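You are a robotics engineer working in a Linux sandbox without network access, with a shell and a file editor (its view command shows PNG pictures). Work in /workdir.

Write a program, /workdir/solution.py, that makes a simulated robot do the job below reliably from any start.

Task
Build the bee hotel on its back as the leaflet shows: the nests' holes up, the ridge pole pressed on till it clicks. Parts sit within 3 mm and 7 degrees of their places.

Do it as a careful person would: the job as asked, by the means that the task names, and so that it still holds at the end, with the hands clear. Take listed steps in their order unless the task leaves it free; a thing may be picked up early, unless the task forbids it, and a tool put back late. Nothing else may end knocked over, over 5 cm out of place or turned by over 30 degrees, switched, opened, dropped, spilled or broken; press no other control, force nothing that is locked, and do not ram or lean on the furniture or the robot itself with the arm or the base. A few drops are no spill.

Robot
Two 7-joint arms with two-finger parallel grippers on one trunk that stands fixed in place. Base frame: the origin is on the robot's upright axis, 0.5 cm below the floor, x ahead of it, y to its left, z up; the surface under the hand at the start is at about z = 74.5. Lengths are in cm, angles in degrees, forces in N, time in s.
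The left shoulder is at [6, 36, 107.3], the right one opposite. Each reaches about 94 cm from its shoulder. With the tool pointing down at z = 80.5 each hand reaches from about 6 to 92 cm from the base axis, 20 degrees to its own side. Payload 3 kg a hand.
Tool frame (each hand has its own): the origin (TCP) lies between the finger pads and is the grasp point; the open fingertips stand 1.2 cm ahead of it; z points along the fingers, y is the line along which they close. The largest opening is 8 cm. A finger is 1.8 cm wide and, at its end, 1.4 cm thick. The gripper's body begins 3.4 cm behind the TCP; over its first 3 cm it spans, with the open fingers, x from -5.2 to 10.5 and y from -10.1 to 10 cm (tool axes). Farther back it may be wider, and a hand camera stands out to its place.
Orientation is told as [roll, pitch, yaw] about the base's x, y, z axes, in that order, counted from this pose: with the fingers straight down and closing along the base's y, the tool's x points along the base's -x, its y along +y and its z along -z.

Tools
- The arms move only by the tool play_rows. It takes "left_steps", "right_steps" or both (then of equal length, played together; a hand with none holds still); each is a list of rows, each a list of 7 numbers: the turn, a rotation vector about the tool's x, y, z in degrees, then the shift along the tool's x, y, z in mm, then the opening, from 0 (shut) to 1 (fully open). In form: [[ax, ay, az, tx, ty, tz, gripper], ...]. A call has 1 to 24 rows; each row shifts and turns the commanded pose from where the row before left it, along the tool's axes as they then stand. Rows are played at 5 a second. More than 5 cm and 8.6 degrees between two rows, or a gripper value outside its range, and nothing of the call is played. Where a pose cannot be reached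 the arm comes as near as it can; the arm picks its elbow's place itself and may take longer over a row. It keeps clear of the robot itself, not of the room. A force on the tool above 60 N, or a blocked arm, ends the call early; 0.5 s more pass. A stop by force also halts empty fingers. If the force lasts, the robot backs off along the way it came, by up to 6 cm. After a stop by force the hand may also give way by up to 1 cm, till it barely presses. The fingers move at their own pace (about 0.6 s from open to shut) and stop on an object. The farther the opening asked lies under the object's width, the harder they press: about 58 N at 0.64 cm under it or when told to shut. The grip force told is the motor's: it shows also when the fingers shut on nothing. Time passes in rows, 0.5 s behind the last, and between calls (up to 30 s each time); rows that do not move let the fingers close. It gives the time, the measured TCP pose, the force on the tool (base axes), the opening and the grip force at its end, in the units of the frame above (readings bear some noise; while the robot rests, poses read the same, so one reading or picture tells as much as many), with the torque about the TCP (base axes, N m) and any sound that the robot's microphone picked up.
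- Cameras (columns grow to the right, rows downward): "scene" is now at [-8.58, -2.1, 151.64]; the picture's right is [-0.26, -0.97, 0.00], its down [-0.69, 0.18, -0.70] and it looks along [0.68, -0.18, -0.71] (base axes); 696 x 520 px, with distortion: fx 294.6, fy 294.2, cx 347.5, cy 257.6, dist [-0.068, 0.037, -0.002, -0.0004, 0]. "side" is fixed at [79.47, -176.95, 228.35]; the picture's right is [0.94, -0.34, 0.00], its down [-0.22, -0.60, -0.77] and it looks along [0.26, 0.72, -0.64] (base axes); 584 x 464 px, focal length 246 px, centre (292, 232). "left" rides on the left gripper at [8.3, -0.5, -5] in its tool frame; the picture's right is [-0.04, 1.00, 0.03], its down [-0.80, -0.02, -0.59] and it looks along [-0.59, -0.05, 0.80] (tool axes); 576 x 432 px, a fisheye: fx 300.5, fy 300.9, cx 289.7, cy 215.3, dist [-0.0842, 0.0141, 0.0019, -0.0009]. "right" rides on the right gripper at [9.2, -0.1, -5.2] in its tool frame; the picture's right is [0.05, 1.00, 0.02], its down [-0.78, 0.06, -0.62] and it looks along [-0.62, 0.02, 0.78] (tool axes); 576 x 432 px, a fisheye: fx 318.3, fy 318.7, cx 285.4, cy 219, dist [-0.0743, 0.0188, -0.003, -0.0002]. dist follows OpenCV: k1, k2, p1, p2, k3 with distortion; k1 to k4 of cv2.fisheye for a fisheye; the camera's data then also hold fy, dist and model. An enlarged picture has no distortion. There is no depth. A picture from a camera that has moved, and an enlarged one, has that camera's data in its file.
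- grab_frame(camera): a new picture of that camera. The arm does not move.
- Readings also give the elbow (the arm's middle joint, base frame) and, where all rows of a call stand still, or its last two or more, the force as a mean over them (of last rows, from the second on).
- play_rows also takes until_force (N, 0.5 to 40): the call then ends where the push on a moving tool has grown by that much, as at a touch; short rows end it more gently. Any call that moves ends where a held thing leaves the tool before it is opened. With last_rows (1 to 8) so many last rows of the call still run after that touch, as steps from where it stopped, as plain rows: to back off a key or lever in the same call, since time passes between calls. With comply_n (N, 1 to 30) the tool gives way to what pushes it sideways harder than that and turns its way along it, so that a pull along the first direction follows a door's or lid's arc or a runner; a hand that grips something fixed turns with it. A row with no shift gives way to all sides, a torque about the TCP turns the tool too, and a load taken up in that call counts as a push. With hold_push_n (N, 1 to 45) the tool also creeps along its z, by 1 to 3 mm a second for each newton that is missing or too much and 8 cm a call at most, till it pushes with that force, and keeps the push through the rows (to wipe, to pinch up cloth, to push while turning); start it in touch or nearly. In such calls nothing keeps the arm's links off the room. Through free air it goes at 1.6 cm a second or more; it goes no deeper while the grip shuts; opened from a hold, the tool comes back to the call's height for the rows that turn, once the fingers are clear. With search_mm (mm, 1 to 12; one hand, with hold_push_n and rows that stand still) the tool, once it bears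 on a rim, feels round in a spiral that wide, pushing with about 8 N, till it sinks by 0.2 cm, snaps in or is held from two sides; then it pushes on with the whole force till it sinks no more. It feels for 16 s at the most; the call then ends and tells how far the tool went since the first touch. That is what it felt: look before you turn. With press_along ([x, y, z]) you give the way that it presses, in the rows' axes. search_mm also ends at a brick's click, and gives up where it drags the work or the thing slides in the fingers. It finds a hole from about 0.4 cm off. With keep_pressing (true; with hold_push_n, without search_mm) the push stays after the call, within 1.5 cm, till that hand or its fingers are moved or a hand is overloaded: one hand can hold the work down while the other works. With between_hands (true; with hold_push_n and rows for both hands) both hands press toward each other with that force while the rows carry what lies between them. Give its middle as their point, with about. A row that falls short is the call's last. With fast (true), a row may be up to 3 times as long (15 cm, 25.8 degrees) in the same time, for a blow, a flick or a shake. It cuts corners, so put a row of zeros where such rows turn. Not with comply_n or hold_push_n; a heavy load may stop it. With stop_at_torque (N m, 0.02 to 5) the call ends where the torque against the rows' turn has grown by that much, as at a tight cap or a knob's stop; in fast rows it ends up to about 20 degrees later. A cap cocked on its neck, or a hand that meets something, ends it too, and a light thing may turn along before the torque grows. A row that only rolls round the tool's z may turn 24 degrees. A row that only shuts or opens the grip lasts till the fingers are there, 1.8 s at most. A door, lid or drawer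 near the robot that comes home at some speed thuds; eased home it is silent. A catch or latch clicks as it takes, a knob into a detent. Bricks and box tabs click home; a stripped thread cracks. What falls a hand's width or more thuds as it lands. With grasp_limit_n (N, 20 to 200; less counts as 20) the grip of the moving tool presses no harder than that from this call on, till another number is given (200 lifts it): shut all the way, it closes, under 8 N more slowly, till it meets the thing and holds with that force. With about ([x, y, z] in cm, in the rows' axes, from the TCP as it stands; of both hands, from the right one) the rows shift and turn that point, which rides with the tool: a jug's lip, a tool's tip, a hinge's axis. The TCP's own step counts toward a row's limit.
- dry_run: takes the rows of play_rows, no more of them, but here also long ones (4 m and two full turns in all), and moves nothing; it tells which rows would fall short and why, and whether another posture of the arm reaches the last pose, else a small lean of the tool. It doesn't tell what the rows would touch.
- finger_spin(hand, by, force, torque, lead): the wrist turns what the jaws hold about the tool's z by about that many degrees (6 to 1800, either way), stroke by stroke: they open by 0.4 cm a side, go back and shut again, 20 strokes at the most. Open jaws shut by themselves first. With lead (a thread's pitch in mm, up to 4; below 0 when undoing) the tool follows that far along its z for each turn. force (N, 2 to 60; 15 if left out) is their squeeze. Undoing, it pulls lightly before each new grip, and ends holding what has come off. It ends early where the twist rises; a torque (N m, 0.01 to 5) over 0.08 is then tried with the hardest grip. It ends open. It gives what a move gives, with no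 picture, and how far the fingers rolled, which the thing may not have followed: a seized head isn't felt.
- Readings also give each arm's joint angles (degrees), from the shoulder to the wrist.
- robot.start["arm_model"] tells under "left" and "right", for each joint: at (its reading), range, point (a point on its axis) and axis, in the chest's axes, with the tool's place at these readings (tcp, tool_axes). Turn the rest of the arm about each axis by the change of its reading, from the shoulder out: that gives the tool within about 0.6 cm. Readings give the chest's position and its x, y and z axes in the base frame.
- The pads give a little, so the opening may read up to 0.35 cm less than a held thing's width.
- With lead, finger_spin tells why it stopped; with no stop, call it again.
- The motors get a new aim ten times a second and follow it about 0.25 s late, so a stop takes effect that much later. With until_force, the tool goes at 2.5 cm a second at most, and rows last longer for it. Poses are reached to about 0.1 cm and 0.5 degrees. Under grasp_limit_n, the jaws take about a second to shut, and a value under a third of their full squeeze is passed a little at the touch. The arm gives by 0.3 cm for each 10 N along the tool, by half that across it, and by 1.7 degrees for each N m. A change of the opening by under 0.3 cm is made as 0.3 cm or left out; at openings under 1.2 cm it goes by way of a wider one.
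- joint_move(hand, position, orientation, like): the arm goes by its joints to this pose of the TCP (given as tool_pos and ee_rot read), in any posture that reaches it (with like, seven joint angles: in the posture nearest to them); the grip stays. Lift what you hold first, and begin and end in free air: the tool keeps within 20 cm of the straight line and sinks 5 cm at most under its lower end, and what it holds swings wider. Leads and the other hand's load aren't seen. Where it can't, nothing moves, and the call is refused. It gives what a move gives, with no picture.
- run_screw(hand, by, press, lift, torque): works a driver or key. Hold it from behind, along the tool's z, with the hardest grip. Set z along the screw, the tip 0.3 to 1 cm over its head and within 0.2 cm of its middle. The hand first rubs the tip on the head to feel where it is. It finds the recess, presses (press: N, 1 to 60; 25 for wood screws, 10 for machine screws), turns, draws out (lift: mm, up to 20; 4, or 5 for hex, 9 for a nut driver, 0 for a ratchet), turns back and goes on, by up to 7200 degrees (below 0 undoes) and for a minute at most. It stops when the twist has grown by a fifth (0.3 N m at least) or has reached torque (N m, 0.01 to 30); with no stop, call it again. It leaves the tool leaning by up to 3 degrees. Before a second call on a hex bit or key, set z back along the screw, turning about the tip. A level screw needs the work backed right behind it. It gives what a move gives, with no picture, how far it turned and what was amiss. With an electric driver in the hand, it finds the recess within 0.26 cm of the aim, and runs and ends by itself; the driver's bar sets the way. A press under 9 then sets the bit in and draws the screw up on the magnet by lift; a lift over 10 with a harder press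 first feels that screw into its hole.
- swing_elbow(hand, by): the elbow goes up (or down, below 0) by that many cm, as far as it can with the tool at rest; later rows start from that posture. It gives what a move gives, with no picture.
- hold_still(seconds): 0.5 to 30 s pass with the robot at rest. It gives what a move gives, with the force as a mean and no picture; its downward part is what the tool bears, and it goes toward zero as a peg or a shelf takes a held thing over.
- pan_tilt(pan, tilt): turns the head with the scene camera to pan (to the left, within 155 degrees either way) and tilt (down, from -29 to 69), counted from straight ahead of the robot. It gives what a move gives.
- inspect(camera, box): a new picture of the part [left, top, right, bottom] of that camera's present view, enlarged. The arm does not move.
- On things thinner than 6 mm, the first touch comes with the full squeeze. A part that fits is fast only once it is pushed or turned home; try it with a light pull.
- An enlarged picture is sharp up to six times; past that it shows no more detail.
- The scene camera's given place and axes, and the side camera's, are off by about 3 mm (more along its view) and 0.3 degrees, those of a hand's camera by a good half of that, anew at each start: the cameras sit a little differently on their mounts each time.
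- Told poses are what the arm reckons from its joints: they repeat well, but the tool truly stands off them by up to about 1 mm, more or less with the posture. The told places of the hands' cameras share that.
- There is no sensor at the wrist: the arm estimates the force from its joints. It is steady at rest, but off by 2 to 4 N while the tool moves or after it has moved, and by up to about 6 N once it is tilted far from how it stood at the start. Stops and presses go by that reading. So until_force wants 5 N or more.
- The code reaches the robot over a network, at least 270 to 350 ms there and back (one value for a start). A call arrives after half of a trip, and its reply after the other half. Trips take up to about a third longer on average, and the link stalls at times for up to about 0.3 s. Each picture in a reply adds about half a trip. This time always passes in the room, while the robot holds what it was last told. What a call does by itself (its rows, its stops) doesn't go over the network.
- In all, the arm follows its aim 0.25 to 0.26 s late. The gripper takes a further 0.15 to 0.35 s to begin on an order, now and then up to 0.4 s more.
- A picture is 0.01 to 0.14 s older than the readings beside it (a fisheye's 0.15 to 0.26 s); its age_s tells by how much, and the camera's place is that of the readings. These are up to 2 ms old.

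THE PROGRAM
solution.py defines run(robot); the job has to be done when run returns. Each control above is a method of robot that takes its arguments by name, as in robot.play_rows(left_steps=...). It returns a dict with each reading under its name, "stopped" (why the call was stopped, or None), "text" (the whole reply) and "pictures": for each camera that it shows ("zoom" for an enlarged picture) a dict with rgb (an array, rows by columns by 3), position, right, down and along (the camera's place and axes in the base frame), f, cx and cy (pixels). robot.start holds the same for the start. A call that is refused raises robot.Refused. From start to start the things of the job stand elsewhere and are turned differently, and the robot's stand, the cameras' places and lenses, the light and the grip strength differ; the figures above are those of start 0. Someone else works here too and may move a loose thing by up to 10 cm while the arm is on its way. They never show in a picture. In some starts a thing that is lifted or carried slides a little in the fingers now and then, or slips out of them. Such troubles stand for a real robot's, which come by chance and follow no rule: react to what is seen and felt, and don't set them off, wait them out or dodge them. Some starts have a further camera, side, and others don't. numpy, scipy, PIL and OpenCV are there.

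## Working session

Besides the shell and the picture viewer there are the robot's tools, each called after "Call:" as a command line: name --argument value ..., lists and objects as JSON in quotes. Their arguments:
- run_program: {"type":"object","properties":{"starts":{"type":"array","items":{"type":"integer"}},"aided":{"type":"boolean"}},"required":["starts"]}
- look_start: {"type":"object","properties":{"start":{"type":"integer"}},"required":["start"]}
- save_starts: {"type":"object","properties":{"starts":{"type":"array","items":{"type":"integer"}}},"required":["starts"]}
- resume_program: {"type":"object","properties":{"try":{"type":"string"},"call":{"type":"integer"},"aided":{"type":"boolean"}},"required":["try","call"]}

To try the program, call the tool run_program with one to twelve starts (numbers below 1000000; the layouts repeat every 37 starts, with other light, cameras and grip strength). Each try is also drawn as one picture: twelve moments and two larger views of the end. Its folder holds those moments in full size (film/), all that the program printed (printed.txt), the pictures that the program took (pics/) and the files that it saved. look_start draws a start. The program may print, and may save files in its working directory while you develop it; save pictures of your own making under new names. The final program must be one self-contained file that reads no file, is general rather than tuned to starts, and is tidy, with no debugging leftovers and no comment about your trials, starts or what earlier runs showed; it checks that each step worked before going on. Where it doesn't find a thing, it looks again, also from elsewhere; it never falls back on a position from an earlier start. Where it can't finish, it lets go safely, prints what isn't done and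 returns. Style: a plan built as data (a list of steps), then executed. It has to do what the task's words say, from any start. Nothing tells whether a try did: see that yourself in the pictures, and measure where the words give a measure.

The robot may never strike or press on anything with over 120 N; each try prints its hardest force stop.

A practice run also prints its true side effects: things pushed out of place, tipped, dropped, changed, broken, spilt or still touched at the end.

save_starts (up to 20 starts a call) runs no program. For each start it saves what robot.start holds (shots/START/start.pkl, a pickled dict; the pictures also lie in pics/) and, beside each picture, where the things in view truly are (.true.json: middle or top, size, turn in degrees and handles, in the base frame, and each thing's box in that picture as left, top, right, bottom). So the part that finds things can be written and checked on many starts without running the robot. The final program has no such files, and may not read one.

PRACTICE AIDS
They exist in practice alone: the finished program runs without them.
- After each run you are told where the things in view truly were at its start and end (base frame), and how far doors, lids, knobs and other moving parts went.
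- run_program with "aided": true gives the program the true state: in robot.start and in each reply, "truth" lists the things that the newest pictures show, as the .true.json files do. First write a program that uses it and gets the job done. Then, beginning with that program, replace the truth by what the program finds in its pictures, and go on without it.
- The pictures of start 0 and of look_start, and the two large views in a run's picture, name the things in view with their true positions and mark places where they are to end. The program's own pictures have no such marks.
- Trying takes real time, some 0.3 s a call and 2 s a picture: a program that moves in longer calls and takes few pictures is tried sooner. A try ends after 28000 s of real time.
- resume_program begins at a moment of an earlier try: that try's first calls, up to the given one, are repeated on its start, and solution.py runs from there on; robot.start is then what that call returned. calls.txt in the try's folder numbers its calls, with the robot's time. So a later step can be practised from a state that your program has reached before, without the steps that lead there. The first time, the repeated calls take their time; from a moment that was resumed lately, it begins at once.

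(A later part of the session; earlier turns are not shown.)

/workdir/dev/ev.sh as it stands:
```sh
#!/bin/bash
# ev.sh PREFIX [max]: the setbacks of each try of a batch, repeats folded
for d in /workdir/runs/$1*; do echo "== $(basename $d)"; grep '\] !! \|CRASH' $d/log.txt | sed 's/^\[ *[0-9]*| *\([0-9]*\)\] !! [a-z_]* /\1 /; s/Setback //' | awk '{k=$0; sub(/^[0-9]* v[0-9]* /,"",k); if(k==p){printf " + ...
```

Call:
run_program --starts '[371,374,377,380,383,386,389,392,395,398,401,404]'

```text
start 371: the program ran to its end; ended at 1548 s after 699 calls; force stops 0; side effects: none; picture: runs/037_start371/film.png
truly, at the start (base frame, cm): bee hotel shell middle [74.9, -11.2, 77.1], turned -112.0 degrees; slotted divider middle [79.3, 9.2, 77.2], turned -91.0 degrees; slotted divider middle [71.4, 9.3, 77.2], turned 89.0 degrees; slotted divider middle [75.3, 9.3, 77.2], turned 89.0 degrees; slotted divider middle [67.4, 9.3, 77.2], turned -91.0 degrees; drilled log middle [78.0, -56.4, 77.4], turned 58.0 degrees; cane bundle middle [56.1, -3.2, 77.4], turned 41.0 degrees; drilled log middle [63.9, -40.0, 77.4], turned 165.0 degrees; cane bundle middle [76.1, -31.8, 77.4], turned -40.0 degrees; slotted nest block middle [86.1, -50.5, 77.4], turned 129.0 degrees; cane bundle middle [66.7, -30.7, 77.4], turned -143.0 degrees; drilled log middle [82.2, -38.3, 77.4], turned -90.0 degrees; cane bundle middle [61.4, -32.3, 77.4], turned -30.0 degrees; drilled log middle [57.4, -21.9, 77.4], turned -94.0 degrees; gable block middle [77.1, 22.2, 76.4], turned 179.0 degrees; roof board middle [77.3, 31.3, 78.7], turned 101.0 degrees
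truly, at the end (base frame, cm): bee hotel shell middle [63.4, -11.3, 77.1], turned -83.0 degrees; slotted divider middle [57.6, -12.1, 77.8], turned -83.0 degrees; slotted divider middle [62.3, -11.5, 77.8], turned 97.0 degrees; slotted divider middle [59.6, -9.5, 77.8], turned 7.0 degrees; slotted divider middle [60.2, -14.2, 77.8], turned -173.0 degrees; drilled log middle [64.0, -6.6, 78.8], turned 5.0 degrees; cane bundle middle [55.2, -12.5, 78.8], turned -82.0 degrees; drilled log middle [55.9, -17.2, 78.8], turned 100.0 degrees; cane bundle middle [59.2, -7.1, 78.8], turned -95.0 degrees; slotted nest block middle [59.9, -11.9, 78.8], turned 97.0 degrees; cane bundle middle [60.4, -16.6, 78.8], turned -126.0 degrees; drilled log middle [65.3, -15.9, 78.8], turned -53.0 degrees; cane bundle middle [64.5, -11.2, 78.8], turned -139.0 degrees; drilled log middle [54.7, -7.8, 78.8], turned -80.0 degrees; gable block middle [70.0, -10.5, 77.8], turned -83.0 degrees; roof board middle [70.9, -16.2, 79.3], turned -113.0 degrees
Stopped, as no ridge pole is to be had. Not built in: ridge pole.

start 374: the program ran to its end; ended at 1112 s after 474 calls; force stops 0; side effects: none; picture: runs/037_start374/film.png
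truly, at the start (base frame, cm): bee hotel shell middle [64.5, 10.7, 77.7], turned -84.0 degrees; slotted divider middle [51.7, 28.6, 77.8], turned 114.0 degrees; slotted divider middle [55.3, 30.2, 77.8], turned 114.0 degrees; slotted divider middle [59.5, 30.6, 77.8], turned 114.0 degrees; slotted divider middle [62.6, 33.4, 77.8], turned 114.0 degrees; drilled log middle [64.3, -25.3, 78.0], turned 108.0 degrees; cane bundle middle [60.8, -5.3, 78.0], turned -173.0 degrees; drilled log middle [55.9, -31.6, 78.0], turned -44.0 degrees; cane bundle middle [82.1, -8.4, 78.0], turned 66.0 degrees; slotted nest block middle [74.8, -23.9, 78.0], turned 113.0 degrees; cane bundle middle [47.8, 0.6, 78.0], turned 52.0 degrees; drilled log middle [72.1, -17.3, 78.0], turned 134.0 degrees; cane bundle middle [51.6, -16.0, 78.0], turned -139.0 degrees; drilled log middle [79.3, 6.9, 78.0], turned -118.0 degrees; gable block middle [74.7, 36.7, 77.0], turned -78.0 degrees; roof board middle [45.0, 42.1, 79.3], turned 104.0 degrees
truly, at the end (base frame, cm): bee hotel shell middle [64.3, 10.7, 77.7], turned -83.0 degrees; slotted divider middle [63.3, 10.6, 78.4], turned 97.0 degrees; slotted divider middle [58.5, 10.0, 78.4], turned 97.0 degrees; slotted divider middle [61.2, 7.9, 78.4], turned -173.0 degrees; slotted divider middle [60.6, 12.6, 78.4], turned -173.0 degrees; drilled log middle [66.2, 6.1, 79.4], turned 127.0 degrees; cane bundle middle [61.5, 5.7, 79.4], turned 98.0 degrees; drilled log middle [65.0, 15.4, 79.4], turned -113.0 degrees; cane bundle middle [56.3, 9.7, 79.4], turned 67.0 degrees; slotted nest block middle [60.9, 10.3, 79.4], turned 97.0 degrees; cane bundle middle [65.7, 10.9, 79.4], turned -92.0 degrees; drilled log middle [56.8, 5.1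, 79.4], turned 38.0 degrees; cane bundle middle [60.2, 15.0, 79.4], turned 142.0 degrees; drilled log middle [55.7, 14.4, 79.4], turned 8.0 degrees; gable block middle [70.9, 11.5, 78.4], turned -83.0 degrees; roof board middle [70.4, 17.2, 79.9], turned 127.0 degrees
The bee hotel is built.

start 377: the program ran to its end; ended at 1346 s after 587 calls; force stops 0; side effects: none; picture: runs/037_start377/film.png
truly, at the start (base frame, cm): bee hotel shell middle [68.1, -12.1, 76.1], turned -92.0 degrees; slotted divider middle [65.1, 27.6, 76.2], turned -172.0 degrees; slotted divider middle [64.5, 31.6, 76.2], turned 8.0 degrees; slotted divider middle [63.9, 35.5, 76.2], turned -172.0 degrees; slotted divider middle [65.6, 23.7, 76.2], turned 8.0 degrees; drilled log middle [60.7, -42.9, 76.4], turned -36.0 degrees; cane bundle middle [82.9, -43.5, 76.4], turned -123.0 degrees; drilled log middle [58.5, -31.0, 76.4], turned -44.0 degrees; cane bundle middle [70.1, -31.9, 76.4], turned 72.0 degrees; slotted nest block middle [55.5, -36.0, 76.4], turned -10.0 degrees; cane bundle middle [67.0, -52.8, 76.4], turned 69.0 degrees; drilled log middle [82.7, -29.1, 76.4], turned -153.0 degrees; cane bundle middle [71.4, -37.9, 76.4], turned -98.0 degrees; drilled log middle [55.4, -54.6, 76.4], turned -113.0 degrees; gable block middle [79.7, 11.7, 75.4], turned 74.0 degrees; roof board middle [65.5, 9.3, 77.8], turned -162.0 degrees
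truly, at the end (base frame, cm): bee hotel shell middle [63.3, -9.6, 76.1], turned -47.0 degrees; slotted divider middle [62.5, -10.4, 76.8], turned 133.0 degrees; slotted divider middle [59.0, -13.6, 76.8], turned -47.0 degrees; slotted divider middle [59.1, -10.2, 76.8], turned 43.0 degrees; slotted divider middle [62.4, -13.7, 76.8], turned -137.0 degrees; drilled log middle [67.4, -12.3, 77.8], turned -109.0 degrees; cane bundle middle [57.5, -8.4, 77.8], turned -125.0 degrees; drilled log middle [54.0, -11.7, 77.8], turned -109.0 degrees; cane bundle middle [64.1, -15.6, 77.8], turned 55.0 degrees; slotted nest block middle [60.9, -12.0, 77.8], turned -47.0 degrees; cane bundle middle [57.2, -15.1, 77.8], turned 9.0 degrees; drilled log middle [60.5, -18.6, 77.8], turned 165.0 degrees; cane bundle middle [64.2, -9.0, 77.8], turned -171.0 degrees; drilled log middle [61.1, -5.2, 77.8], turned 16.0 degrees; gable block middle [68.2, -5.1, 76.8], turned -47.0 degrees; roof board middle [72.2, -9.3, 78.3], turned -77.0 degrees
The bee hotel is built.

start 380: the program ran to its end; ended at 1337 s after 596 calls; force stops 0; side effects: none; picture: runs/037_start380/film.png
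truly, at the start (base frame, cm): bee hotel shell middle [71.7, -14.0, 77.4], turned -8.0 degrees; slotted divider middle [74.7, 11.5, 77.5], turned 85.0 degrees; slotted divider middle [70.7, 11.9, 77.5], turned 85.0 degrees; slotted divider middle [66.6, 12.2, 77.5], turned 85.0 degrees; slotted divider middle [62.6, 12.6, 77.5], turned 85.0 degrees; drilled log middle [66.1, -32.1, 77.7], turned 166.0 degrees; cane bundle middle [83.7, -42.4, 77.7], turned -135.0 degrees; drilled log middle [51.1, -37.0, 77.7], turned -133.0 degrees; cane bundle middle [42.8, -39.2, 77.7], turned 170.0 degrees; slotted nest block middle [48.9, -8.6, 77.7], turned 174.0 degrees; cane bundle middle [57.5, -47.5, 77.7], turned 84.0 degrees; drilled log middle [47.8, -17.1, 77.7], turned -141.0 degrees; cane bundle middle [67.7, -56.0, 77.7], turned 134.0 degrees; drilled log middle [52.1, -30.0, 77.7], turned -33.0 degrees; gable block middle [90.8, 17.6, 76.7], turned 47.0 degrees; roof board middle [64.9, 28.7, 79.1], turned 104.0 degrees
truly, at the end (base frame, cm): bee hotel shell middle [61.8, -8.1, 77.4], turned -8.0 degrees; slotted divider middle [61.1, -14.1, 78.1], turned 172.0 degrees; slotted divider middle [61.7, -9.3, 78.1], turned 172.0 degrees; slotted divider middle [59.0, -11.3, 78.1], turned 83.0 degrees; slotted divider middle [63.8, -12.0, 78.1], turned 82.0 degrees; drilled log middle [66.8, -7.4, 79.1], turned 112.0 degrees; cane bundle middle [56.5, -11.0, 79.1], turned -140.0 degrees; drilled log middle [57.4, -6.3, 79.1], turned -129.0 degrees; cane bundle middle [66.2, -12.2, 79.1], turned 119.0 degrees; slotted nest block middle [61.3, -11.6, 79.1], turned 173.0 degrees; cane bundle middle [61.9, -6.9, 79.1], turned 49.0 degrees; drilled log middle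 [55.9, -15.8, 79.1], turned -155.0 degrees; cane bundle middle [60.7, -16.4, 79.1], turned -83.0 degrees; drilled log middle [65.6, -17.0, 79.1], turned -39.0 degrees; gable block middle [62.7, -1.4, 78.1], turned -7.0 degrees; roof board middle [68.6, -2.0, 79.7], turned 142.0 degrees
The bee hotel is built.

start 383: the program ran to its end; ended at 1202 s after 534 calls; force stops 0; side effects: none; picture: runs/037_start383/film.png
truly, at the start (base frame, cm): bee hotel shell middle [70.6, -3.8, 75.7], turned -93.0 degrees; slotted divider middle [53.3, 12.8, 75.8], turned 101.0 degrees; slotted divider middle [57.0, 13.5, 75.8], turned 101.0 degrees; slotted divider middle [60.6, 14.2, 75.8], turned 101.0 degrees; slotted divider middle [64.3, 14.8, 75.8], turned 101.0 degrees; drilled log middle [90.8, -20.9, 76.0], turned -23.0 degrees; cane bundle middle [53.7, -3.1, 76.0], turned -121.0 degrees; drilled log middle [77.8, -26.4, 76.0], turned 78.0 degrees; cane bundle middle [71.1, -28.1, 76.0], turned -8.0 degrees; slotted nest block middle [68.4, -44.4, 76.0], turned -61.0 degrees; cane bundle middle [77.9, -16.0, 76.0], turned -17.0 degrees; drilled log middle [77.0, -35.5, 76.0], turned -46.0 degrees; cane bundle middle [57.0, -13.7, 76.0], turned 44.0 degrees; drilled log middle [59.5, -29.0, 76.0], turned -44.0 degrees; gable block middle [67.1, 37.8, 75.1], turned -81.0 degrees; roof board middle [53.8, 31.5, 77.3], turned 133.0 degrees
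truly, at the end (base frame, cm): bee hotel shell middle [60.2, -5.0, 75.7], turned -78.0 degrees; slotted divider middle [54.8, -6.1, 76.4], turned 102.0 degrees; slotted divider middle [57.5, -7.8, 76.4], turned 12.0 degrees; slotted divider middle [56.5, -3.5, 76.4], turned 12.0 degrees; drilled log middle [60.5, -0.4, 77.3], turned -137.0 degrees; cane bundle middle [61.3, -4.9, 77.3], turned 159.0 degrees; drilled log middle [53.7, -10.9, 77.3], turned 11.0 degrees; cane bundle middle [52.7, -6.6, 77.3], turned -135.0 degrees; slotted nest block middle [57.1, -5.7, 77.3], turned -78.0 degrees; cane bundle middle [56.1, -1.4, 77.3], turned -78.0 degrees; drilled log middle [62.4, -9.1, 77.3], turned -16.0 degrees; cane bundle middle [58.0, -9.9, 77.3], turned -18.0 degrees; drilled log middle [51.9, -2.3, 77.3], turned -20.0 degrees; gable block middle [66.3, -3.7, 76.4], turned -78.0 degrees; roof board middle [67.6, -8.9, 77.8], turned 71.0 degrees; roof board middle [65.3, 1.7, 77.8], turned 132.0 degrees
The bee hotel is built.

start 386: the program ran to its end; ended at 1153 s after 497 calls; force stops 0; side effects: none; picture: runs/037_start386/film.png
truly, at the start (base frame, cm): bee hotel shell middle [67.3, 11.2, 76.8], turned -68.0 degrees; slotted divider middle [52.6, 26.2, 76.9], turned -75.0 degrees; slotted divider middle [49.0, 25.2, 76.9], turned 105.0 degrees; slotted divider middle [45.3, 24.2, 76.9], turned -75.0 degrees; slotted divider middle [56.3, 27.2, 76.9], turned 105.0 degrees; drilled log middle [63.0, -9.1, 77.1], turned -16.0 degrees; cane bundle middle [63.2, -23.8, 77.1], turned 4.0 degrees; drilled log middle [85.5, -30.6, 77.1], turned -22.0 degrees; cane bundle middle [51.7, 2.5, 77.1], turned -44.0 degrees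; slotted nest block middle [55.2, -5.4, 77.1], turned 58.0 degrees; cane bundle middle [60.9, -16.5, 77.1], turned -96.0 degrees; drilled log middle [72.1, -43.1, 77.1], turned 68.0 degrees; cane bundle middle [57.0, -28.0, 77.1], turned 163.0 degrees; drilled log middle [79.8, -9.5, 77.1], turned -104.0 degrees; gable block middle [65.5, 49.9, 76.1], turned 108.0 degrees; roof board middle [45.0, 41.7, 78.3], turned 98.0 degrees
truly, at the end (base frame, cm): bee hotel shell middle [67.2, 11.2, 76.8], turned -68.0 degrees; slotted divider middle [66.2, 10.8, 77.4], turned -68.0 degrees; slotted divider middle [62.0, 9.1, 77.4], turned 112.0 degrees; slotted divider middle [63.3, 12.1, 77.4], turned -158.0 degrees; slotted divider middle [64.9, 7.9, 77.4], turned 22.0 degrees; drilled log middle [58.3, 12.7, 78.4], turned -35.0 degrees; cane bundle middle [62.5, 14.1, 78.4], turned -38.0 degrees; drilled log middle [69.9, 7.4, 78.4], turned -11.0 degrees; cane bundle middle [65.8, 5.9, 78.4], turned -127.0 degrees; slotted nest block middle [64.2, 9.9, 78.4], turned -68.0 degrees; cane bundle middle [68.2, 11.5, 78.4], turned 168.0 degrees; drilled log middle [66.6, 15.8, 78.4], turned 22.0 degrees; cane bundle middle [59.9, 8.3, 78.4], turned 51.0 degrees; drilled log middle [61.7, 4.3, 78.4], turned 164.0 degrees; gable block middle [73.1, 13.5, 77.4], turned -68.0 degrees; roof board middle [71.2, 18.7, 78.9], turned 142.0 degrees
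The bee hotel is built.

start 389: the program ran to its end; ended at 1248 s after 561 calls; force stops 0; side effects: none; picture: runs/037_start389/film.png
truly, at the start (base frame, cm): bee hotel shell middle [66.2, -18.6, 77.3], turned -101.0 degrees; slotted divider middle [66.2, 5.0, 77.4], turned -113.0 degrees; slotted divider middle [69.7, 3.5, 77.4], turned 67.0 degrees; slotted divider middle [62.7, 6.4, 77.4], turned 67.0 degrees; slotted divider middle [59.2, 7.9, 77.4], turned -113.0 degrees; drilled log middle [72.5, -43.7, 77.6], turned -160.0 degrees; cane bundle middle [40.9, -36.1, 77.6], turned -76.0 degrees; drilled log middle [58.7, -37.0, 77.6], turned 77.0 degrees; cane bundle middle [71.7, -60.5, 77.6], turned 130.0 degrees; slotted nest block middle [46.0, -26.7, 77.6], turned -164.0 degrees; cane bundle middle [46.7, -57.4, 77.6], turned -99.0 degrees; drilled log middle [55.5, -58.0, 77.6], turned -79.0 degrees; cane bundle middle [67.8, -40.9, 77.6], turned 45.0 degrees; drilled log middle [47.2, -37.6, 77.6], turned 165.0 degrees; gable block middle [46.0, -11.6, 76.7], turned 105.0 degrees; roof board middle [62.4, 26.8, 78.9], turned 111.0 degrees
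truly, at the end (base frame, cm): bee hotel shell middle [60.9, -14.9, 77.3], turned 4.0 degrees; slotted divider middle [61.3, -20.5, 78.0], turned -176.0 degrees; slotted divider middle [61.0, -15.9, 78.0], turned 4.0 degrees; slotted divider middle [63.4, -18.0, 78.0], turned 94.0 degrees; slotted divider middle [58.8, -18.3, 78.0], turned -86.0 degrees; drilled log middle [65.4, -13.4, 78.9], turned -146.0 degrees; cane bundle middle [60.9, -13.8, 78.9], turned -29.0 degrees; drilled log middle [56.9, -23.1, 78.9], turned 63.0 degrees; cane bundle middle [61.5, -22.6, 78.9], turned 124.0 degrees; slotted nest block middle [61.1, -18.1, 78.9], turned -176.0 degrees; cane bundle middle [56.6, -18.5, 78.9], turned -118.0 degrees; drilled log middle [56.3, -13.9, 78.9], turned -27.0 degrees; cane bundle middle [65.6, -17.9, 78.9], turned 34.0 degrees; drilled log middle [66.0, -22.5, 78.9], turned -175.0 degrees; gable block middle [60.5, -8.5, 78.0], turned 3.0 degrees; roof board middle [66.0, -8.0, 79.5], turned -26.0 degrees
The bee hotel is built.

start 392: the program ran to its end; ended at 1131 s after 486 calls; force stops 0; side effects: none; picture: runs/037_start392/film.png
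truly, at the start (base frame, cm): bee hotel shell middle [71.2, -4.0, 76.2], turned -96.0 degrees; slotted divider middle [57.9, 16.0, 76.3], turned 94.0 degrees; slotted divider middle [66.0, 16.6, 76.3], turned 94.0 degrees; slotted divider middle [62.0, 16.3, 76.3], turned 94.0 degrees; slotted divider middle [70.1, 16.9, 76.3], turned 94.0 degrees; drilled log middle [67.4, -26.4, 76.5], turned 113.0 degrees; cane bundle middle [70.4, -48.2, 76.5], turned -45.0 degrees; drilled log middle [63.1, -35.6, 76.5], turned 84.0 degrees; cane bundle middle [50.2, -11.8, 76.5], turned -156.0 degrees; slotted nest block middle [49.8, -36.9, 76.5], turned 110.0 degrees; cane bundle middle [78.2, -40.2, 76.5], turned 137.0 degrees; drilled log middle [70.7, -32.1, 76.5], turned 168.0 degrees; cane bundle middle [76.2, -22.8, 76.5], turned -95.0 degrees; drilled log middle [55.6, -29.0, 76.5], turned 8.0 degrees; gable block middle [78.7, 18.1, 75.5], turned -101.0 degrees; roof board middle [54.3, 38.2, 77.9], turned 89.0 degrees
truly, at the end (base frame, cm): bee hotel shell middle [57.8, -4.0, 76.2], turned -96.0 degrees; slotted divider middle [56.6, -3.9, 76.9], turned 84.0 degrees; slotted divider middle [51.8, -3.4, 76.9], turned 84.0 degrees; slotted divider middle [53.9, -6.0, 76.9], turned -6.0 degrees; slotted divider middle [54.5, -1.2, 76.9], turned 174.0 degrees; drilled log middle [48.8, -7.9, 77.9], turned 20.0 degrees; cane bundle middle [49.5, -3.2, 77.9], turned -151.0 degrees; drilled log middle [59.6, 0.7, 77.9], turned -6.0 degrees; cane bundle middle [53.8, -8.4, 77.9], turned 98.0 degrees; slotted nest block middle [54.2, -3.6, 77.9], turned 84.0 degrees; cane bundle middle [54.7, 1.2, 77.9], turned 71.0 degrees; drilled log middle [58.6, -9.1, 77.9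], turned 172.0 degrees; cane bundle middle [59.0, -4.2, 77.9], turned 142.0 degrees; drilled log middle [50.0, 1.7, 77.9], turned -5.0 degrees; gable block middle [64.6, -4.7, 76.9], turned -96.0 degrees; roof board middle [64.1, -10.7, 78.5], turned 54.0 degrees
The bee hotel is built.

start 395: the program ran to its end; ended at 1092 s after 479 calls; force stops 0; side effects: none; picture: runs/037_start395/film.png
truly, at the start (base frame, cm): bee hotel shell middle [71.0, 6.9, 75.9], turned -91.0 degrees; slotted divider middle [59.3, 23.3, 76.0], turned -84.0 degrees; slotted divider middle [63.0, 23.6, 76.0], turned 96.0 degrees; slotted divider middle [51.9, 22.5, 76.0], turned -84.0 degrees; slotted divider middle [55.6, 22.9, 76.0], turned 96.0 degrees; drilled log middle [71.6, -14.4, 76.2], turned 111.0 degrees; cane bundle middle [75.9, -28.3, 76.2], turned -40.0 degrees; drilled log middle [64.5, -18.6, 76.2], turned -93.0 degrees; cane bundle middle [63.6, -30.9, 76.2], turned 21.0 degrees; slotted nest block middle [74.5, -42.8, 76.2], turned 44.0 degrees; cane bundle middle [59.2, -14.7, 76.2], turned -35.0 degrees; drilled log middle [53.5, -10.2, 76.2], turned 7.0 degrees; cane bundle middle [82.4, -10.7, 76.2], turned -133.0 degrees; drilled log middle [86.6, -24.9, 76.2], turned 161.0 degrees; gable block middle [77.6, 48.4, 75.3], turned -34.0 degrees; roof board middle [57.0, 38.2, 77.4], turned 83.0 degrees
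truly, at the end (base frame, cm): bee hotel shell middle [63.2, 4.9, 75.9], turned -92.0 degrees; slotted divider middle [60.0, 7.2, 76.6], turned 179.0 degrees; slotted divider middle [59.9, 2.8, 76.6], turned -1.0 degrees; drilled log middle [55.5, 0.6, 77.5], turned 29.0 degrees; cane bundle middle [55.5, 5.1, 77.5], turned -149.0 degrees; drilled log middle [64.3, 0.4, 77.5], turned -89.0 degrees; cane bundle middle [60.1, 9.4, 77.5], turned -34.0 degrees; slotted nest block middle [59.9, 5.0, 77.5], turned 89.0 degrees; cane bundle middle [59.9, 0.6, 77.5], turned -121.0 degrees; drilled log middle [55.7, 9.4, 77.5], turned -31.0 degrees; cane bundle middle [64.2, 4.9, 77.5], turned -149.0 degrees; drilled log middle [64.5, 9.3, 77.5], turned -154.0 degrees; gable block middle [69.4, 4.8, 76.6], turned -92.0 degrees; roof board middle [69.7, 10.1, 78.0], turned 119.0 degrees; roof board middle [69.4, -0.7, 78.0], turned 58.0 degrees; ridge pole middle [72.7, 4.7, 78.4], turned 86.0 degrees
The bee hotel is built.

start 398: the program ran to its end; ended at 1081 s after 475 calls; force stops 0; side effects: none; picture: runs/037_start398/film.png
truly, at the start (base frame, cm): bee hotel shell middle [63.4, -28.2, 76.5], turned -91.0 degrees; slotted divider middle [49.4, -1.2, 76.6], turned 67.0 degrees; slotted divider middle [53.2, -2.8, 76.6], turned 67.0 degrees; slotted divider middle [57.0, -4.3, 76.6], turned 67.0 degrees; slotted divider middle [60.8, -5.9, 76.6], turned 67.0 degrees; drilled log middle [47.2, -15.5, 76.8], turned 28.0 degrees; cane bundle middle [77.0, -52.9, 76.8], turned -100.0 degrees; drilled log middle [46.7, -72.1, 76.8], turned 110.0 degrees; cane bundle middle [65.9, -60.2, 76.8], turned 117.0 degrees; slotted nest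 block middle [54.8, -50.6, 76.8], turned -161.0 degrees; cane bundle middle [41.2, -63.9, 76.8], turned -31.0 degrees; drilled log middle [43.7, -29.1, 76.8], turned -15.0 degrees; cane bundle middle [65.9, -49.1, 76.8], turned 156.0 degrees; drilled log middle [41.7, -40.2, 76.8], turned -55.0 degrees; gable block middle [75.9, 5.9, 75.8], turned 56.0 degrees; roof board middle [56.0, 14.6, 78.2], turned 105.0 degrees
truly, at the end (base frame, cm): bee hotel shell middle [63.6, -28.3, 76.5], turned -90.0 degrees; slotted divider middle [57.5, -28.3, 77.3], turned 90.0 degrees; slotted divider middle [62.5, -28.3, 77.3], turned 90.0 degrees; slotted divider middle [60.0, -25.9, 77.3], turned 0.0 degrees; slotted divider middle [60.0, -30.8, 77.3], turned 0.0 degrees; drilled log middle [55.0, -33.2, 78.3], turned -1.0 degrees; cane bundle middle [64.9, -28.3, 78.3], turned 149.0 degrees; drilled log middle [65.0, -23.5, 78.3], turned 62.0 degrees; cane bundle middle [60.0, -23.4, 78.3], turned 75.0 degrees; slotted nest block middle [60.1, -28.3, 78.3], turned 90.0 degrees; cane bundle middle [55.1, -28.3, 78.3], turned -138.0 degrees; drilled log middle [55.0, -23.5, 78.3], turned -31.0 degrees; cane bundle middle [60.0, -33.3, 78.3], turned 104.0 degrees; drilled log middle [64.8, -33.3, 78.3], turned -37.0 degrees; gable block middle [70.6, -28.4, 77.3], turned -90.0 degrees; roof board middle [70.7, -34.3, 78.9], turned 59.0 degrees
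The bee hotel is built.

start 401: the program ran to its end; ended at 1343 s after 576 calls; force stops 0; side effects: none; picture: runs/037_start401/film.png
truly, at the start (base frame, cm): bee hotel shell middle [72.5, 3.1, 77.8], turned -72.0 degrees; slotted divider middle [64.3, 25.0, 77.9], turned 102.0 degrees; slotted divider middle [56.5, 23.4, 77.9], turned 102.0 degrees; slotted divider middle [60.4, 24.2, 77.9], turned 102.0 degrees; slotted divider middle [52.6, 22.6, 77.9], turned 102.0 degrees; drilled log middle [92.8, -30.0, 78.1], turned 27.0 degrees; cane bundle middle [59.8, -27.0, 78.1], turned -49.0 degrees; drilled log middle [74.3, -14.2, 78.1], turned 48.0 degrees; cane bundle middle [53.1, 6.6, 78.1], turned -49.0 degrees; slotted nest block middle [55.5, -10.5, 78.1], turned -72.0 degrees; cane bundle middle [73.1, -21.8, 78.1], turned -57.0 degrees; drilled log middle [87.3, -16.0, 78.1], turned 125.0 degrees; cane bundle middle [61.3, -38.5, 78.1], turned 20.0 degrees; drilled log middle [78.9, -30.6, 78.1], turned -102.0 degrees; gable block middle [76.2, 37.2, 77.1], turned 159.0 degrees; roof board middle [54.0, 38.2, 79.4], turned 112.0 degrees
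truly, at the end (base frame, cm): bee hotel shell middle [62.1, 3.5, 77.8], turned -101.0 degrees; slotted divider middle [56.3, 4.6, 78.5], turned 79.0 degrees; slotted divider middle [61.0, 3.7, 78.5], turned 79.0 degrees; slotted divider middle [59.2, 6.5, 78.5], turned 169.0 degrees; slotted divider middle [58.2, 1.8, 78.5], turned 169.0 degrees; drilled log middle [64.4, 7.9, 79.5], turned -41.0 degrees; cane bundle middle [59.7, 8.8, 79.5], turned -116.0 degrees; drilled log middle [55.0, 9.8, 79.5], turned 47.0 degrees; cane bundle middle [57.7, -0.5, 79.5], turned -115.0 degrees; slotted nest block middle [58.7, 4.2, 79.5], turned 78.0 degrees; cane bundle middle [63.3, 3.3, 79.5], turned -159.0 degrees; drilled log middle [53.2, 0.3, 79.5], turned 136.0 degrees; cane bundle middle [54.0, 5.2, 79.5], turned -131.0 degrees; drilled log middle [62.6, -1.5, 79.5], turned -101.0 degrees; gable block middle [68.7, 2.2, 78.5], turned -101.0 degrees; roof board middle [67.7, -3.6, 80.0], turned 49.0 degrees
The bee hotel is built.

start 404: the program ran to its end; ended at 1050 s after 490 calls; force stops 0; side effects: none; picture: runs/037_start404/film.png
truly, at the start (base frame, cm): bee hotel shell middle [69.0, -10.5, 77.3], turned 96.0 degrees; slotted divider middle [66.2, 13.9, 77.4], turned 85.0 degrees; slotted divider middle [58.7, 14.5, 77.4], turned 85.0 degrees; slotted divider middle [62.4, 14.2, 77.4], turned 85.0 degrees; slotted divider middle [54.9, 14.8, 77.4], turned 85.0 degrees; drilled log middle [50.5, -3.8, 77.5], turned 171.0 degrees; cane bundle middle [54.3, -30.1, 77.5], turned 73.0 degrees; drilled log middle [48.8, -16.8, 77.5], turned 98.0 degrees; cane bundle middle [56.7, -21.9, 77.5], turned -12.0 degrees; slotted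 nest block middle [72.0, -43.2, 77.5], turned 32.0 degrees; cane bundle middle [58.3, -49.0, 77.5], turned -125.0 degrees; drilled log middle [68.5, -32.6, 77.5], turned 47.0 degrees; cane bundle middle [85.1, -32.4, 77.5], turned -101.0 degrees; drilled log middle [78.6, -24.2, 77.5], turned 43.0 degrees; gable block middle [78.2, 29.2, 76.6], turned 37.0 degrees; roof board middle [58.2, 32.0, 78.8], turned 138.0 degrees
truly, at the end (base frame, cm): bee hotel shell middle [65.4, -10.4, 77.3], turned 96.0 degrees; slotted divider middle [66.5, -10.3, 77.9], turned 96.0 degrees; slotted divider middle [68.5, -7.8, 77.9], turned -174.0 degrees; slotted divider middle [68.9, -12.4, 77.9], turned 6.0 degrees; drilled log middle [72.6, -5.1, 78.9], turned -141.0 degrees; cane bundle middle [64.3, -10.5, 78.9], turned -48.0 degrees; drilled log middle [63.7, -6.0, 78.9], turned 156.0 degrees; cane bundle middle [68.3, -5.6, 78.9], turned 36.0 degrees; slotted nest block middle [68.7, -10.0, 78.9], turned 96.0 degrees; cane bundle middle [73.2, -9.7, 78.9], turned -84.0 degrees; drilled log middle [64.5, -15.1, 78.9], turned 94.0 degrees; cane bundle middle [69.1, -14.6, 78.9], turned -29.0 degrees; drilled log middle [73.6, -14.2, 78.9], turned 99.0 degrees; gable block middle [59.1, -11.1, 77.9], turned 96.0 degrees; roof board middle [58.4, -5.6, 79.4], turned 65.0 degrees; roof board middle [59.5, -16.6, 79.4], turned -53.0 degrees
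The bee hotel is built.
```

```bash
cd /workdir; ls; ls dev; wc -l src/*; dev/ev.sh 037 | cut -c1-220 | tail -60
```

```text
__pycache__
dev
pics
runs
shots
solution.py
src
start0
ba.py
base0.py
build.sh
cases.pkl
cases.py
cx.sh
d_.py
ed.py
end.sh
ev.sh
fix009.pkl
hooks.py
kin.py
leaf.py
lg.sh
lib.py
mkbench.py
mkresume.py
mont.py
p1.py
p2.py
p3.py
p4.py
plot.py
show.py
t1.py
t10.py
t11.py
t12.py
t13.py
t14.py
t2.py
t20.py
t21.py
t22.py
t23.py
t24.py
t25.py
t26.py
t27.py
t28.py
t29.py
t3.py
t30.py
t31.py
t32.py
t33.py
t34.py
t35.py
t36.py
t4.py
t40.py
t41.py
t42.py
t43.py
t44.py
t45.py
t46.py
t47.py
t48.py
t49.py
t5.py
t50.py
t51.py
t52.py
t53.py
t54.py
t55.py
t56.py
t57.py
t6.py
t7.py
t8.py
t9.py
tri.py
x_kin.py
x_model.py
x_reach.py
x_resume.py
x_survey.py
x_tail.py
x_try.py
   102 src/a_geometry.py
   396 src/b_models.py
   284 src/c_vision.py
   214 src/d_arm.py
   218 src/e_bench.py
    81 src/f_routes.py
   357 src/g_planner.py
   217 src/h_scout.py
   326 src/i_builder.py
  2195 total
== 037_start371
1181 v130 Lost the fingers missed the ridge pole
1243 v141 Lost no ridge pole is to be had +v151 +v161 +v171 +v181 +v191 +v201
== 037_start374

== 037_start377
723 v91 Lost the drilled log is not where it should be
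835 v106 Lost the drilled log slipped out of the fingers
1175 v141 the roof board stuck on its way down
== 037_start380
612 v80 Lost the cane bundle slipped out of the fingers
== 037_start383
143 v24 Lost the cane bundle is not where it should be
== 037_start386

== 037_start389
853 v107 the roof board stuck on its way down
894 v111 the roof board did not find its way in
934 v115 the roof board stuck on its way down
== 037_start392

== 037_start395

== 037_start398

== 037_start401
419 v57 Lost the green divider slipped out of the fingers
710 v91 Lost the cane bundle slipped out of the fingers
== 037_start404
895 v113 the roof board did not find its way in
```

```bash
cd /workdir; cat dev/cx.sh dev/ev.sh dev/end.sh dev/build.sh; cat dev/hooks.py
```

```text
#!/bin/bash
# cx.sh RUN PATTERN BEFORE AFTER [width]: log lines round the first match
grep -v "settled\|unwind\|   ->\|play . 0  (3[34]\.[0-9]* -*5[78]\." /workdir/runs/$1/log.txt | grep -B$3 -A$4 -m1 "$2" | sed 's/^\[ *[0-9]*|/[/; s/until_force/uf/; s/  */ /g' | cut -c1-${5:-170}; echo
#!/bin/bash
# ev.sh PREFIX [max]: the setbacks of each try of a batch, repeats folded
for d in /workdir/runs/$1*; do echo "== $(basename $d)"; grep '\] !! \|CRASH' $d/log.txt | sed 's/^\[ *[0-9]*| *\([0-9]*\)\] !! [a-z_]* /\1 /; s/Setback //' | awk '{k=$0; sub(/^[0-9]* v[0-9]* /,"",k); if(k==p){printf " +%s",$2} else {printf "%s%s",(NR>1?"\n":""),$0}; p=k} END{print ""}' | cut -c1-170 | head -${2:-14}; done
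#!/bin/bash
# end.sh PREFIX: per try, the sounds, the worst seen height, and the last press
for d in /workdir/runs/$1*; do echo "$(basename $d) $(grep -o "'heard': '[a-z, ]*'" $d/log.txt | cut -d"'" -f4 | tr '\n' ';') maxproud $(grep ' proud' $d/log.txt | awk '{print $NF}' | sort -g | tail -1) felt $(grep ' felt' $d/log.txt | awk '{printf "%s ",$NF}') $(grep snap $d/log.txt | grep -o "{'[hu][on].*} (\|F \[[^]]*\]" | tr '\n' ' ') real $(tail -1 $d/log.txt | cut -c2-5)"; done
#!/bin/bash
# build.sh [extra files...] : concatenates src + extras into solution.py
cd /workdir; cat src/[a-z]_*.py "$@" > solution.py; python3 -m py_compile solution.py && wc -l solution.py

# ---- dev hooks
import pickle as _pk, time as _time, os as _os
np.set_printoptions(precision=2, suppress=True, linewidth=170)
_LOG = open('log.txt', 'w'); _N = [0]; _T0 = _time.time(); _LAST = {'t': 0}
def log(*a): print('[%4.0f|%4.0f]' % (_time.time() - _T0, _LAST['t']), *a, file=_LOG, flush=True)
def desc(T): return '(%.2f %.2f %.2f|yaw %.1f tilt %.1f)' % (*T[:3, 3], heading(T[:3, 0]), np.degrees(np.arccos(np.clip(T[2, 2], -1, 1))))
_look = Arm.look
_STATE = [lambda: None]; _BENCH=[]
def _dlook(self, points=None, tag=None):
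    v = _look(self, points); v.number = _N[0]; _N[0] += 1
    p = dict(v.picture); p['rgb'] = cv2.imencode('.png', np.asarray(p['rgb']))[1]
    _pk.dump(dict(picture=p, side=self.side, tool=v.tool, opening=v.opening, lens_fix=self.lens_fix, tag=tag, state=_STATE[0](), joints=self.read('joint angles')), open('v%03d.pkl' % v.number, 'wb'))
    return v
Arm.look = _dlook
def _state(B):
    f=lambda t: t and (t.kind,t.at,t.scale,t.shape.size[0],t.seat,B.racks.index(t.rack) if t.rack in B.racks else None)
    return dict(table=B.table,shell=f(B.shell),leaflet=f(B.leaflet),parts=[f(t) for t in B.parts],racks=[f(t) for t in B.racks],footprints=B.footprints)
_binit = Bench.__init__
def _dbinit(self):
    _binit(self); _BENCH[:]=[self]; _STATE[0]=lambda: _state(self)
Bench.__init__ = _dbinit
_play = Arm.play
def _dplay(self, rows, **o):
    ok=_play(self, rows, **o); r=self.reply; _LAST['t']=r['t']
    extra={k:v for k,v in r.items() if not k.startswith(('left_','right_','chest','head')) and 'joints allow' not in k and k not in ('t','text','pictures','stopped')}
    if o or not ok or extra or not rows: log('    play',self.side[0],len(rows),{k:v for k,v in o.items() if k!='press_along'} or '',desc(self.tool@POINTING_DOWN),'F',self.read('force'),'open',self.read('opening'),(r['stopped'] or '').split(': ',1)[-1].split(';')[0].replace('the force on the tool changed by as much as was asked','TOUCH'),{k:v for k,v in extra.items() if 'stopped' not in k} or '')
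    return ok
Arm.play=_dplay

if 'Builder' in globals():
    def _wrap(cls,name,before=None,after=None):
        f=getattr(cls,name)
        def g(self,*a,**k):
            if before: before(self,*a,**k)
            try: r=f(self,*a,**k)
            except Setback as e:
                if not hasattr(e,'told'): e.told=1; log('!!',name,'v%d'%(_N[0]-1),type(e).__name__,e)
                raise
            if after: after(self,r,*a,**k)
            return r
        setattr(cls,name,g)
    def _rel(a,b): return '%s %s'%((inverse(a)@b)[:3,3],turn_between(a,b).round(1))
    def _refit(self,r,thing,views,plays,frame=None):
        o=self.bench.things(but=thing)+[Hand(a.tool,a.opening) for a in self.arms if a.load]; f=pose(thing.middle) if frame is None else frame
        log('  refit',thing.kind,'v%d'%views[0].number,_rel(f,r@inverse(thing.at)@f),*[('%s %d'%(np.array(match(thing.copy(r),v,o)),len(v.edges(thing.copy(r),o).points))) for v in views])
    _wrap(Scout,'call_witness',after=lambda s,r,h,p: log('  witness',s.witness and (desc(s.witness.tool@POINTING_DOWN),s.witness.read('joint angles'))))
    _wrap(Arm,'unwind',before=lambda s,g: log('  unwind',s.side,s.read('joint angles')),after=lambda s,r,g: log('   ->',s.read('joint angles')))
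    _wrap(Scout,'refit',after=_refit)
    _wrap(Scout,'gauge',after=lambda s,r,arm: log('gauge',arm.side,desc(s.bench.shell.at),round(s.bench.shell.scale,4),_rel(np.eye(4),arm.lens_fix)))
    def _surveyed(s,r):
        log('survey done; missing',s.bench.missing())
        if not _os.path.exists('bench.pkl'): _pk.dump((_state(s.bench),{a.side:a.lens_fix for a in s.arms}),open('bench.pkl','wb'))
    _wrap(Scout,'survey',after=_surveyed)
    _wrap(Builder,'build',before=lambda s,step: log('STEP',[k for k,p in enumerate(PLAN) if p is step],step.kind))
    _wrap(Planner,'next_hop',after=lambda s,h,step,held=None: s.bench is _BENCH[0] and log('  hop',s.part.middle,h and (h.to,h.grip.arm.side,'cost %.1f short %.2f'%(h.cost,h.short),'pitch %.0f'%np.degrees(np.arcsin(np.clip((s.part.at@inverse(h.grip.hold))[2,0],-1,1))),desc(h.goal))))
    _wrap(Arm,'settle',after=lambda s,r,goal,**k: log('    settled',_rel(goal,s.tool)))
    _wrap(Builder,'let_go',before=lambda s,arm,c: log('  let go at',desc(inverse(s.bench.shell.at)@arm.load.at),'F',arm.read('force')))
    _wrap(Builder,'recover',before=lambda s,t: log('!!! RECOVER',type(t).__name__,t))
    _wrap(Builder,'height_over_seat',after=lambda s,r,arm,part: log('  proud %.2f'%r))
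    _wrap(Builder,'press',after=lambda s,r,*a: log('  felt %.2f'%r))
    _wrap(Builder,'put_aside',before=lambda s,part,*a: log('  aside',part.kind,part.middle))
    _wrap(Builder,'give_up',before=lambda s,a: log('  give up'))
    _wrap(Scout,'find_way_up',after=lambda s,r,pole: log('  bore',pole.known_way_up,desc(pole.at)))
    _pd=plan_drag
    def plan_drag(b,a,s):
        d=_pd(b,a,s); log('drag',d and (desc(b.shell.at),desc(d.way[-1]),d.grip.arm.side,[p.kind for p in d.in_the_way])); return d
    _run=run
    def run(robot):
        try: _run(robot); log('END')
        except Exception:
            import traceback; log('CRASH',traceback.format_exc()); print('CRASH')
```

```bash
cd /workdir; dev/cx.sh 037_start371 '!!' 22 40; cat runs/037_start371/printed.txt | tail -20; ls runs/037_start371 | grep -v '^v[0-9]'
```

```text
[1131] refit hotel v124 [ 0.13 0.03 -0.06] [-0. 0. 0.2] [0.75 0.97 0.68] 397
[1131] refit roof board v123 [-0.07 0.02 0.07] [ 0.2 -0.1 -0.1] [0.92 0.99 0.94] 104 [0.81 0.98 0.93] 104
[1138] play l 19 {'uf': 8.0} (69.52 -4.52 85.80|yaw -51.1 tilt 0.1) F [ 1.3 -0.3 0.3] open 1.32 
[1138] refit hotel v125 [ 0.01 -0.01 0.05] [0. 0. 0.] [0.75 0.92 0.69] 346
[1138] refit hotel v126 [ 0.13 0.05 -0.08] [0. 0. 0.2] [0.77 0.97 0.62] 407
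[1138] refit roof board v125 [ 0.01 0.02 -0.05] [ 0.1 -0.1 0.2] [0.85 0.99 0.97] 110 [0.92 1. 0.64] 72
[1145] play l 7 {'uf': 6} (69.28 -4.75 84.86|yaw -50.8 tilt 0.4) F [1.7 0.6 1.4] open 1.32 TOUCH 
[1151] play l 5 {'hold_push_n': 9, 'search_mm': 3} (69.18 -4.76 82.63|yaw -51.8 tilt 0.9) F [ 2.6 -1.1 1.2] open 1.32 it sank and bears again, or is held from two sides {
[1151] let go at (-5.77 10.31 1.38|yaw -148.8 tilt 0.6) F [ 2.6 -1.1 1.2]
[1153] play l 0 (69.18 -4.76 82.63|yaw -51.8 tilt 0.9) F [ 1.9 -0.5 1.3] open 2.02 
[1155] refit hotel v127 [-0.01 -0.03 0.04] [-0. 0. 0.1] [0.71 0.94 0.84] 402
[1155] refit hotel v128 [ 0.12 0.08 -0.08] [-0. 0. 0.1] [0.78 0.97 0.62] 405
[1155] refit roof board v127 [0.03 0.07 0.02] [-0.1 -0.1 -1.4] [0.93 1. 1. ] 108 [0.86 0.96 0.55] 94
[1155] proud 0.03
[1155] STEP [16] ridge pole
[1164] refit ridge pole v129 [-0.02 0.05 -0.07] [ 0. 0. -0.2] [0.91 1. 1. ] 70
[1164] bore True (84.92 8.12 75.19|yaw -91.4 tilt 90.0)
[1164] hop [86.04 4.15 75.19] ('table', 'left', 'cost 20.8 short 0.00', 'pitch 18', '(72.84 22.65 75.23|yaw 76.6 tilt 90.0)')
[1173] refit ridge pole v130 [ 0.13 -0.24 0.15] [ 0. -0. 0.1] [0.98 1. 1. ] 65
[1177] play l 11 {'uf': 8.0} (85.24 7.10 75.72|yaw 163.0 tilt 17.9) F [ 1. -0.5 0. ] open 7.92 
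[1179] play l 0 (85.25 7.10 75.73|yaw 163.0 tilt 17.9) F [ 1. -0.5 0. ] open 0.0 
[1181] play l 0 (85.25 7.10 75.73|yaw 163.0 tilt 17.9) F [ 1.1 -0.7 -0.2] open 3.6 
[1181] !! build v130 Lost the fingers missed the ridge pole
[1181] !!! RECOVER Lost the fingers missed the ridge pole
[1182] play l 0 (85.25 7.10 75.73|yaw 163.0 tilt 17.9) F [ 0.9 -0.6 -0.2] open 3.6 
[1231] survey done; missing {}
[1231] STEP [16] ridge pole
[1243] refit ridge pole v141 [-0. 0.04 -0.07] [ 0. 0. -0.3] [0.94 1. 1. ] 76
[1243] bore True (92.66 8.22 75.17|yaw -82.9 tilt 90.0)
[1243] hop [93.77 4.26 75.17] None
[1243] drag None
[1243] !! build v141 Lost no ridge pole is to be had
[1243] !!! RECOVER Lost no ridge pole is to be had
[1247] play l 0 (87.14 12.47 90.76|yaw -33.9 tilt 21.9) F [ 1.3 -0.7 -0.1] open 7.95 
[1289] survey done; missing {}
[1289] STEP [16] ridge pole
[1289] hop [93.77 4.26 75.17] None
[1289] drag None
[1289] !! build v151 Lost no ridge pole is to be had
[1289] !!! RECOVER Lost no ridge pole is to be had
[1296] play r 0 (49.02 -11.93 116.99|yaw -0.0 tilt 0.4) F [-0.3 2.3 -2.9] open 8.0 
[1339] survey done; missing {}
[1339] STEP [16] ridge pole
[1339] hop [93.77 4.26 75.17] None
[1339] drag None
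[1339] !! build v161 Lost no ridge pole is to be had
[1339] !!! RECOVER Lost no ridge pole is to be had
[1346] play r 0 (48.97 -12.15 116.98|yaw 0.4 tilt 0.2) F [-0.5 0.9 -3.5] open 8.0 
[1389] survey done; missing {}
[1389] STEP [16] ridge pole
[1389] hop [93.77 4.26 75.17] None
[1389] drag None
[1389] !! build v171 Lost no ridge pole is to be had
[1389] !!! RECOVER Lost no ridge pole is to be had
[1397] play r 0 (49.02 -11.96 116.99|yaw -0.2 tilt 0.2) F [ 0.8 1. -1.1] open 8.0 
[1440] survey done; missing {}
[1440] STEP [16] ridge pole
[1440] hop [93.77 4.26 75.17] None
[1440] drag None
[1440] !! build v181 Lost no ridge pole is to be had
[1440] !!! RECOVER Lost no ridge pole is to be had
[1447] play r 0 (48.99 -11.91 117.01|yaw 0.2 tilt 0.2) F [ 0.1 1.1 -2.6] open 8.0 
[1490] survey done; missing {}

Stopped, as no ridge pole is to be had. Not built in: ridge pole.
bench.pkl
calls.txt
film
film.png
log.txt
pics
printed.txt
solution.py
```

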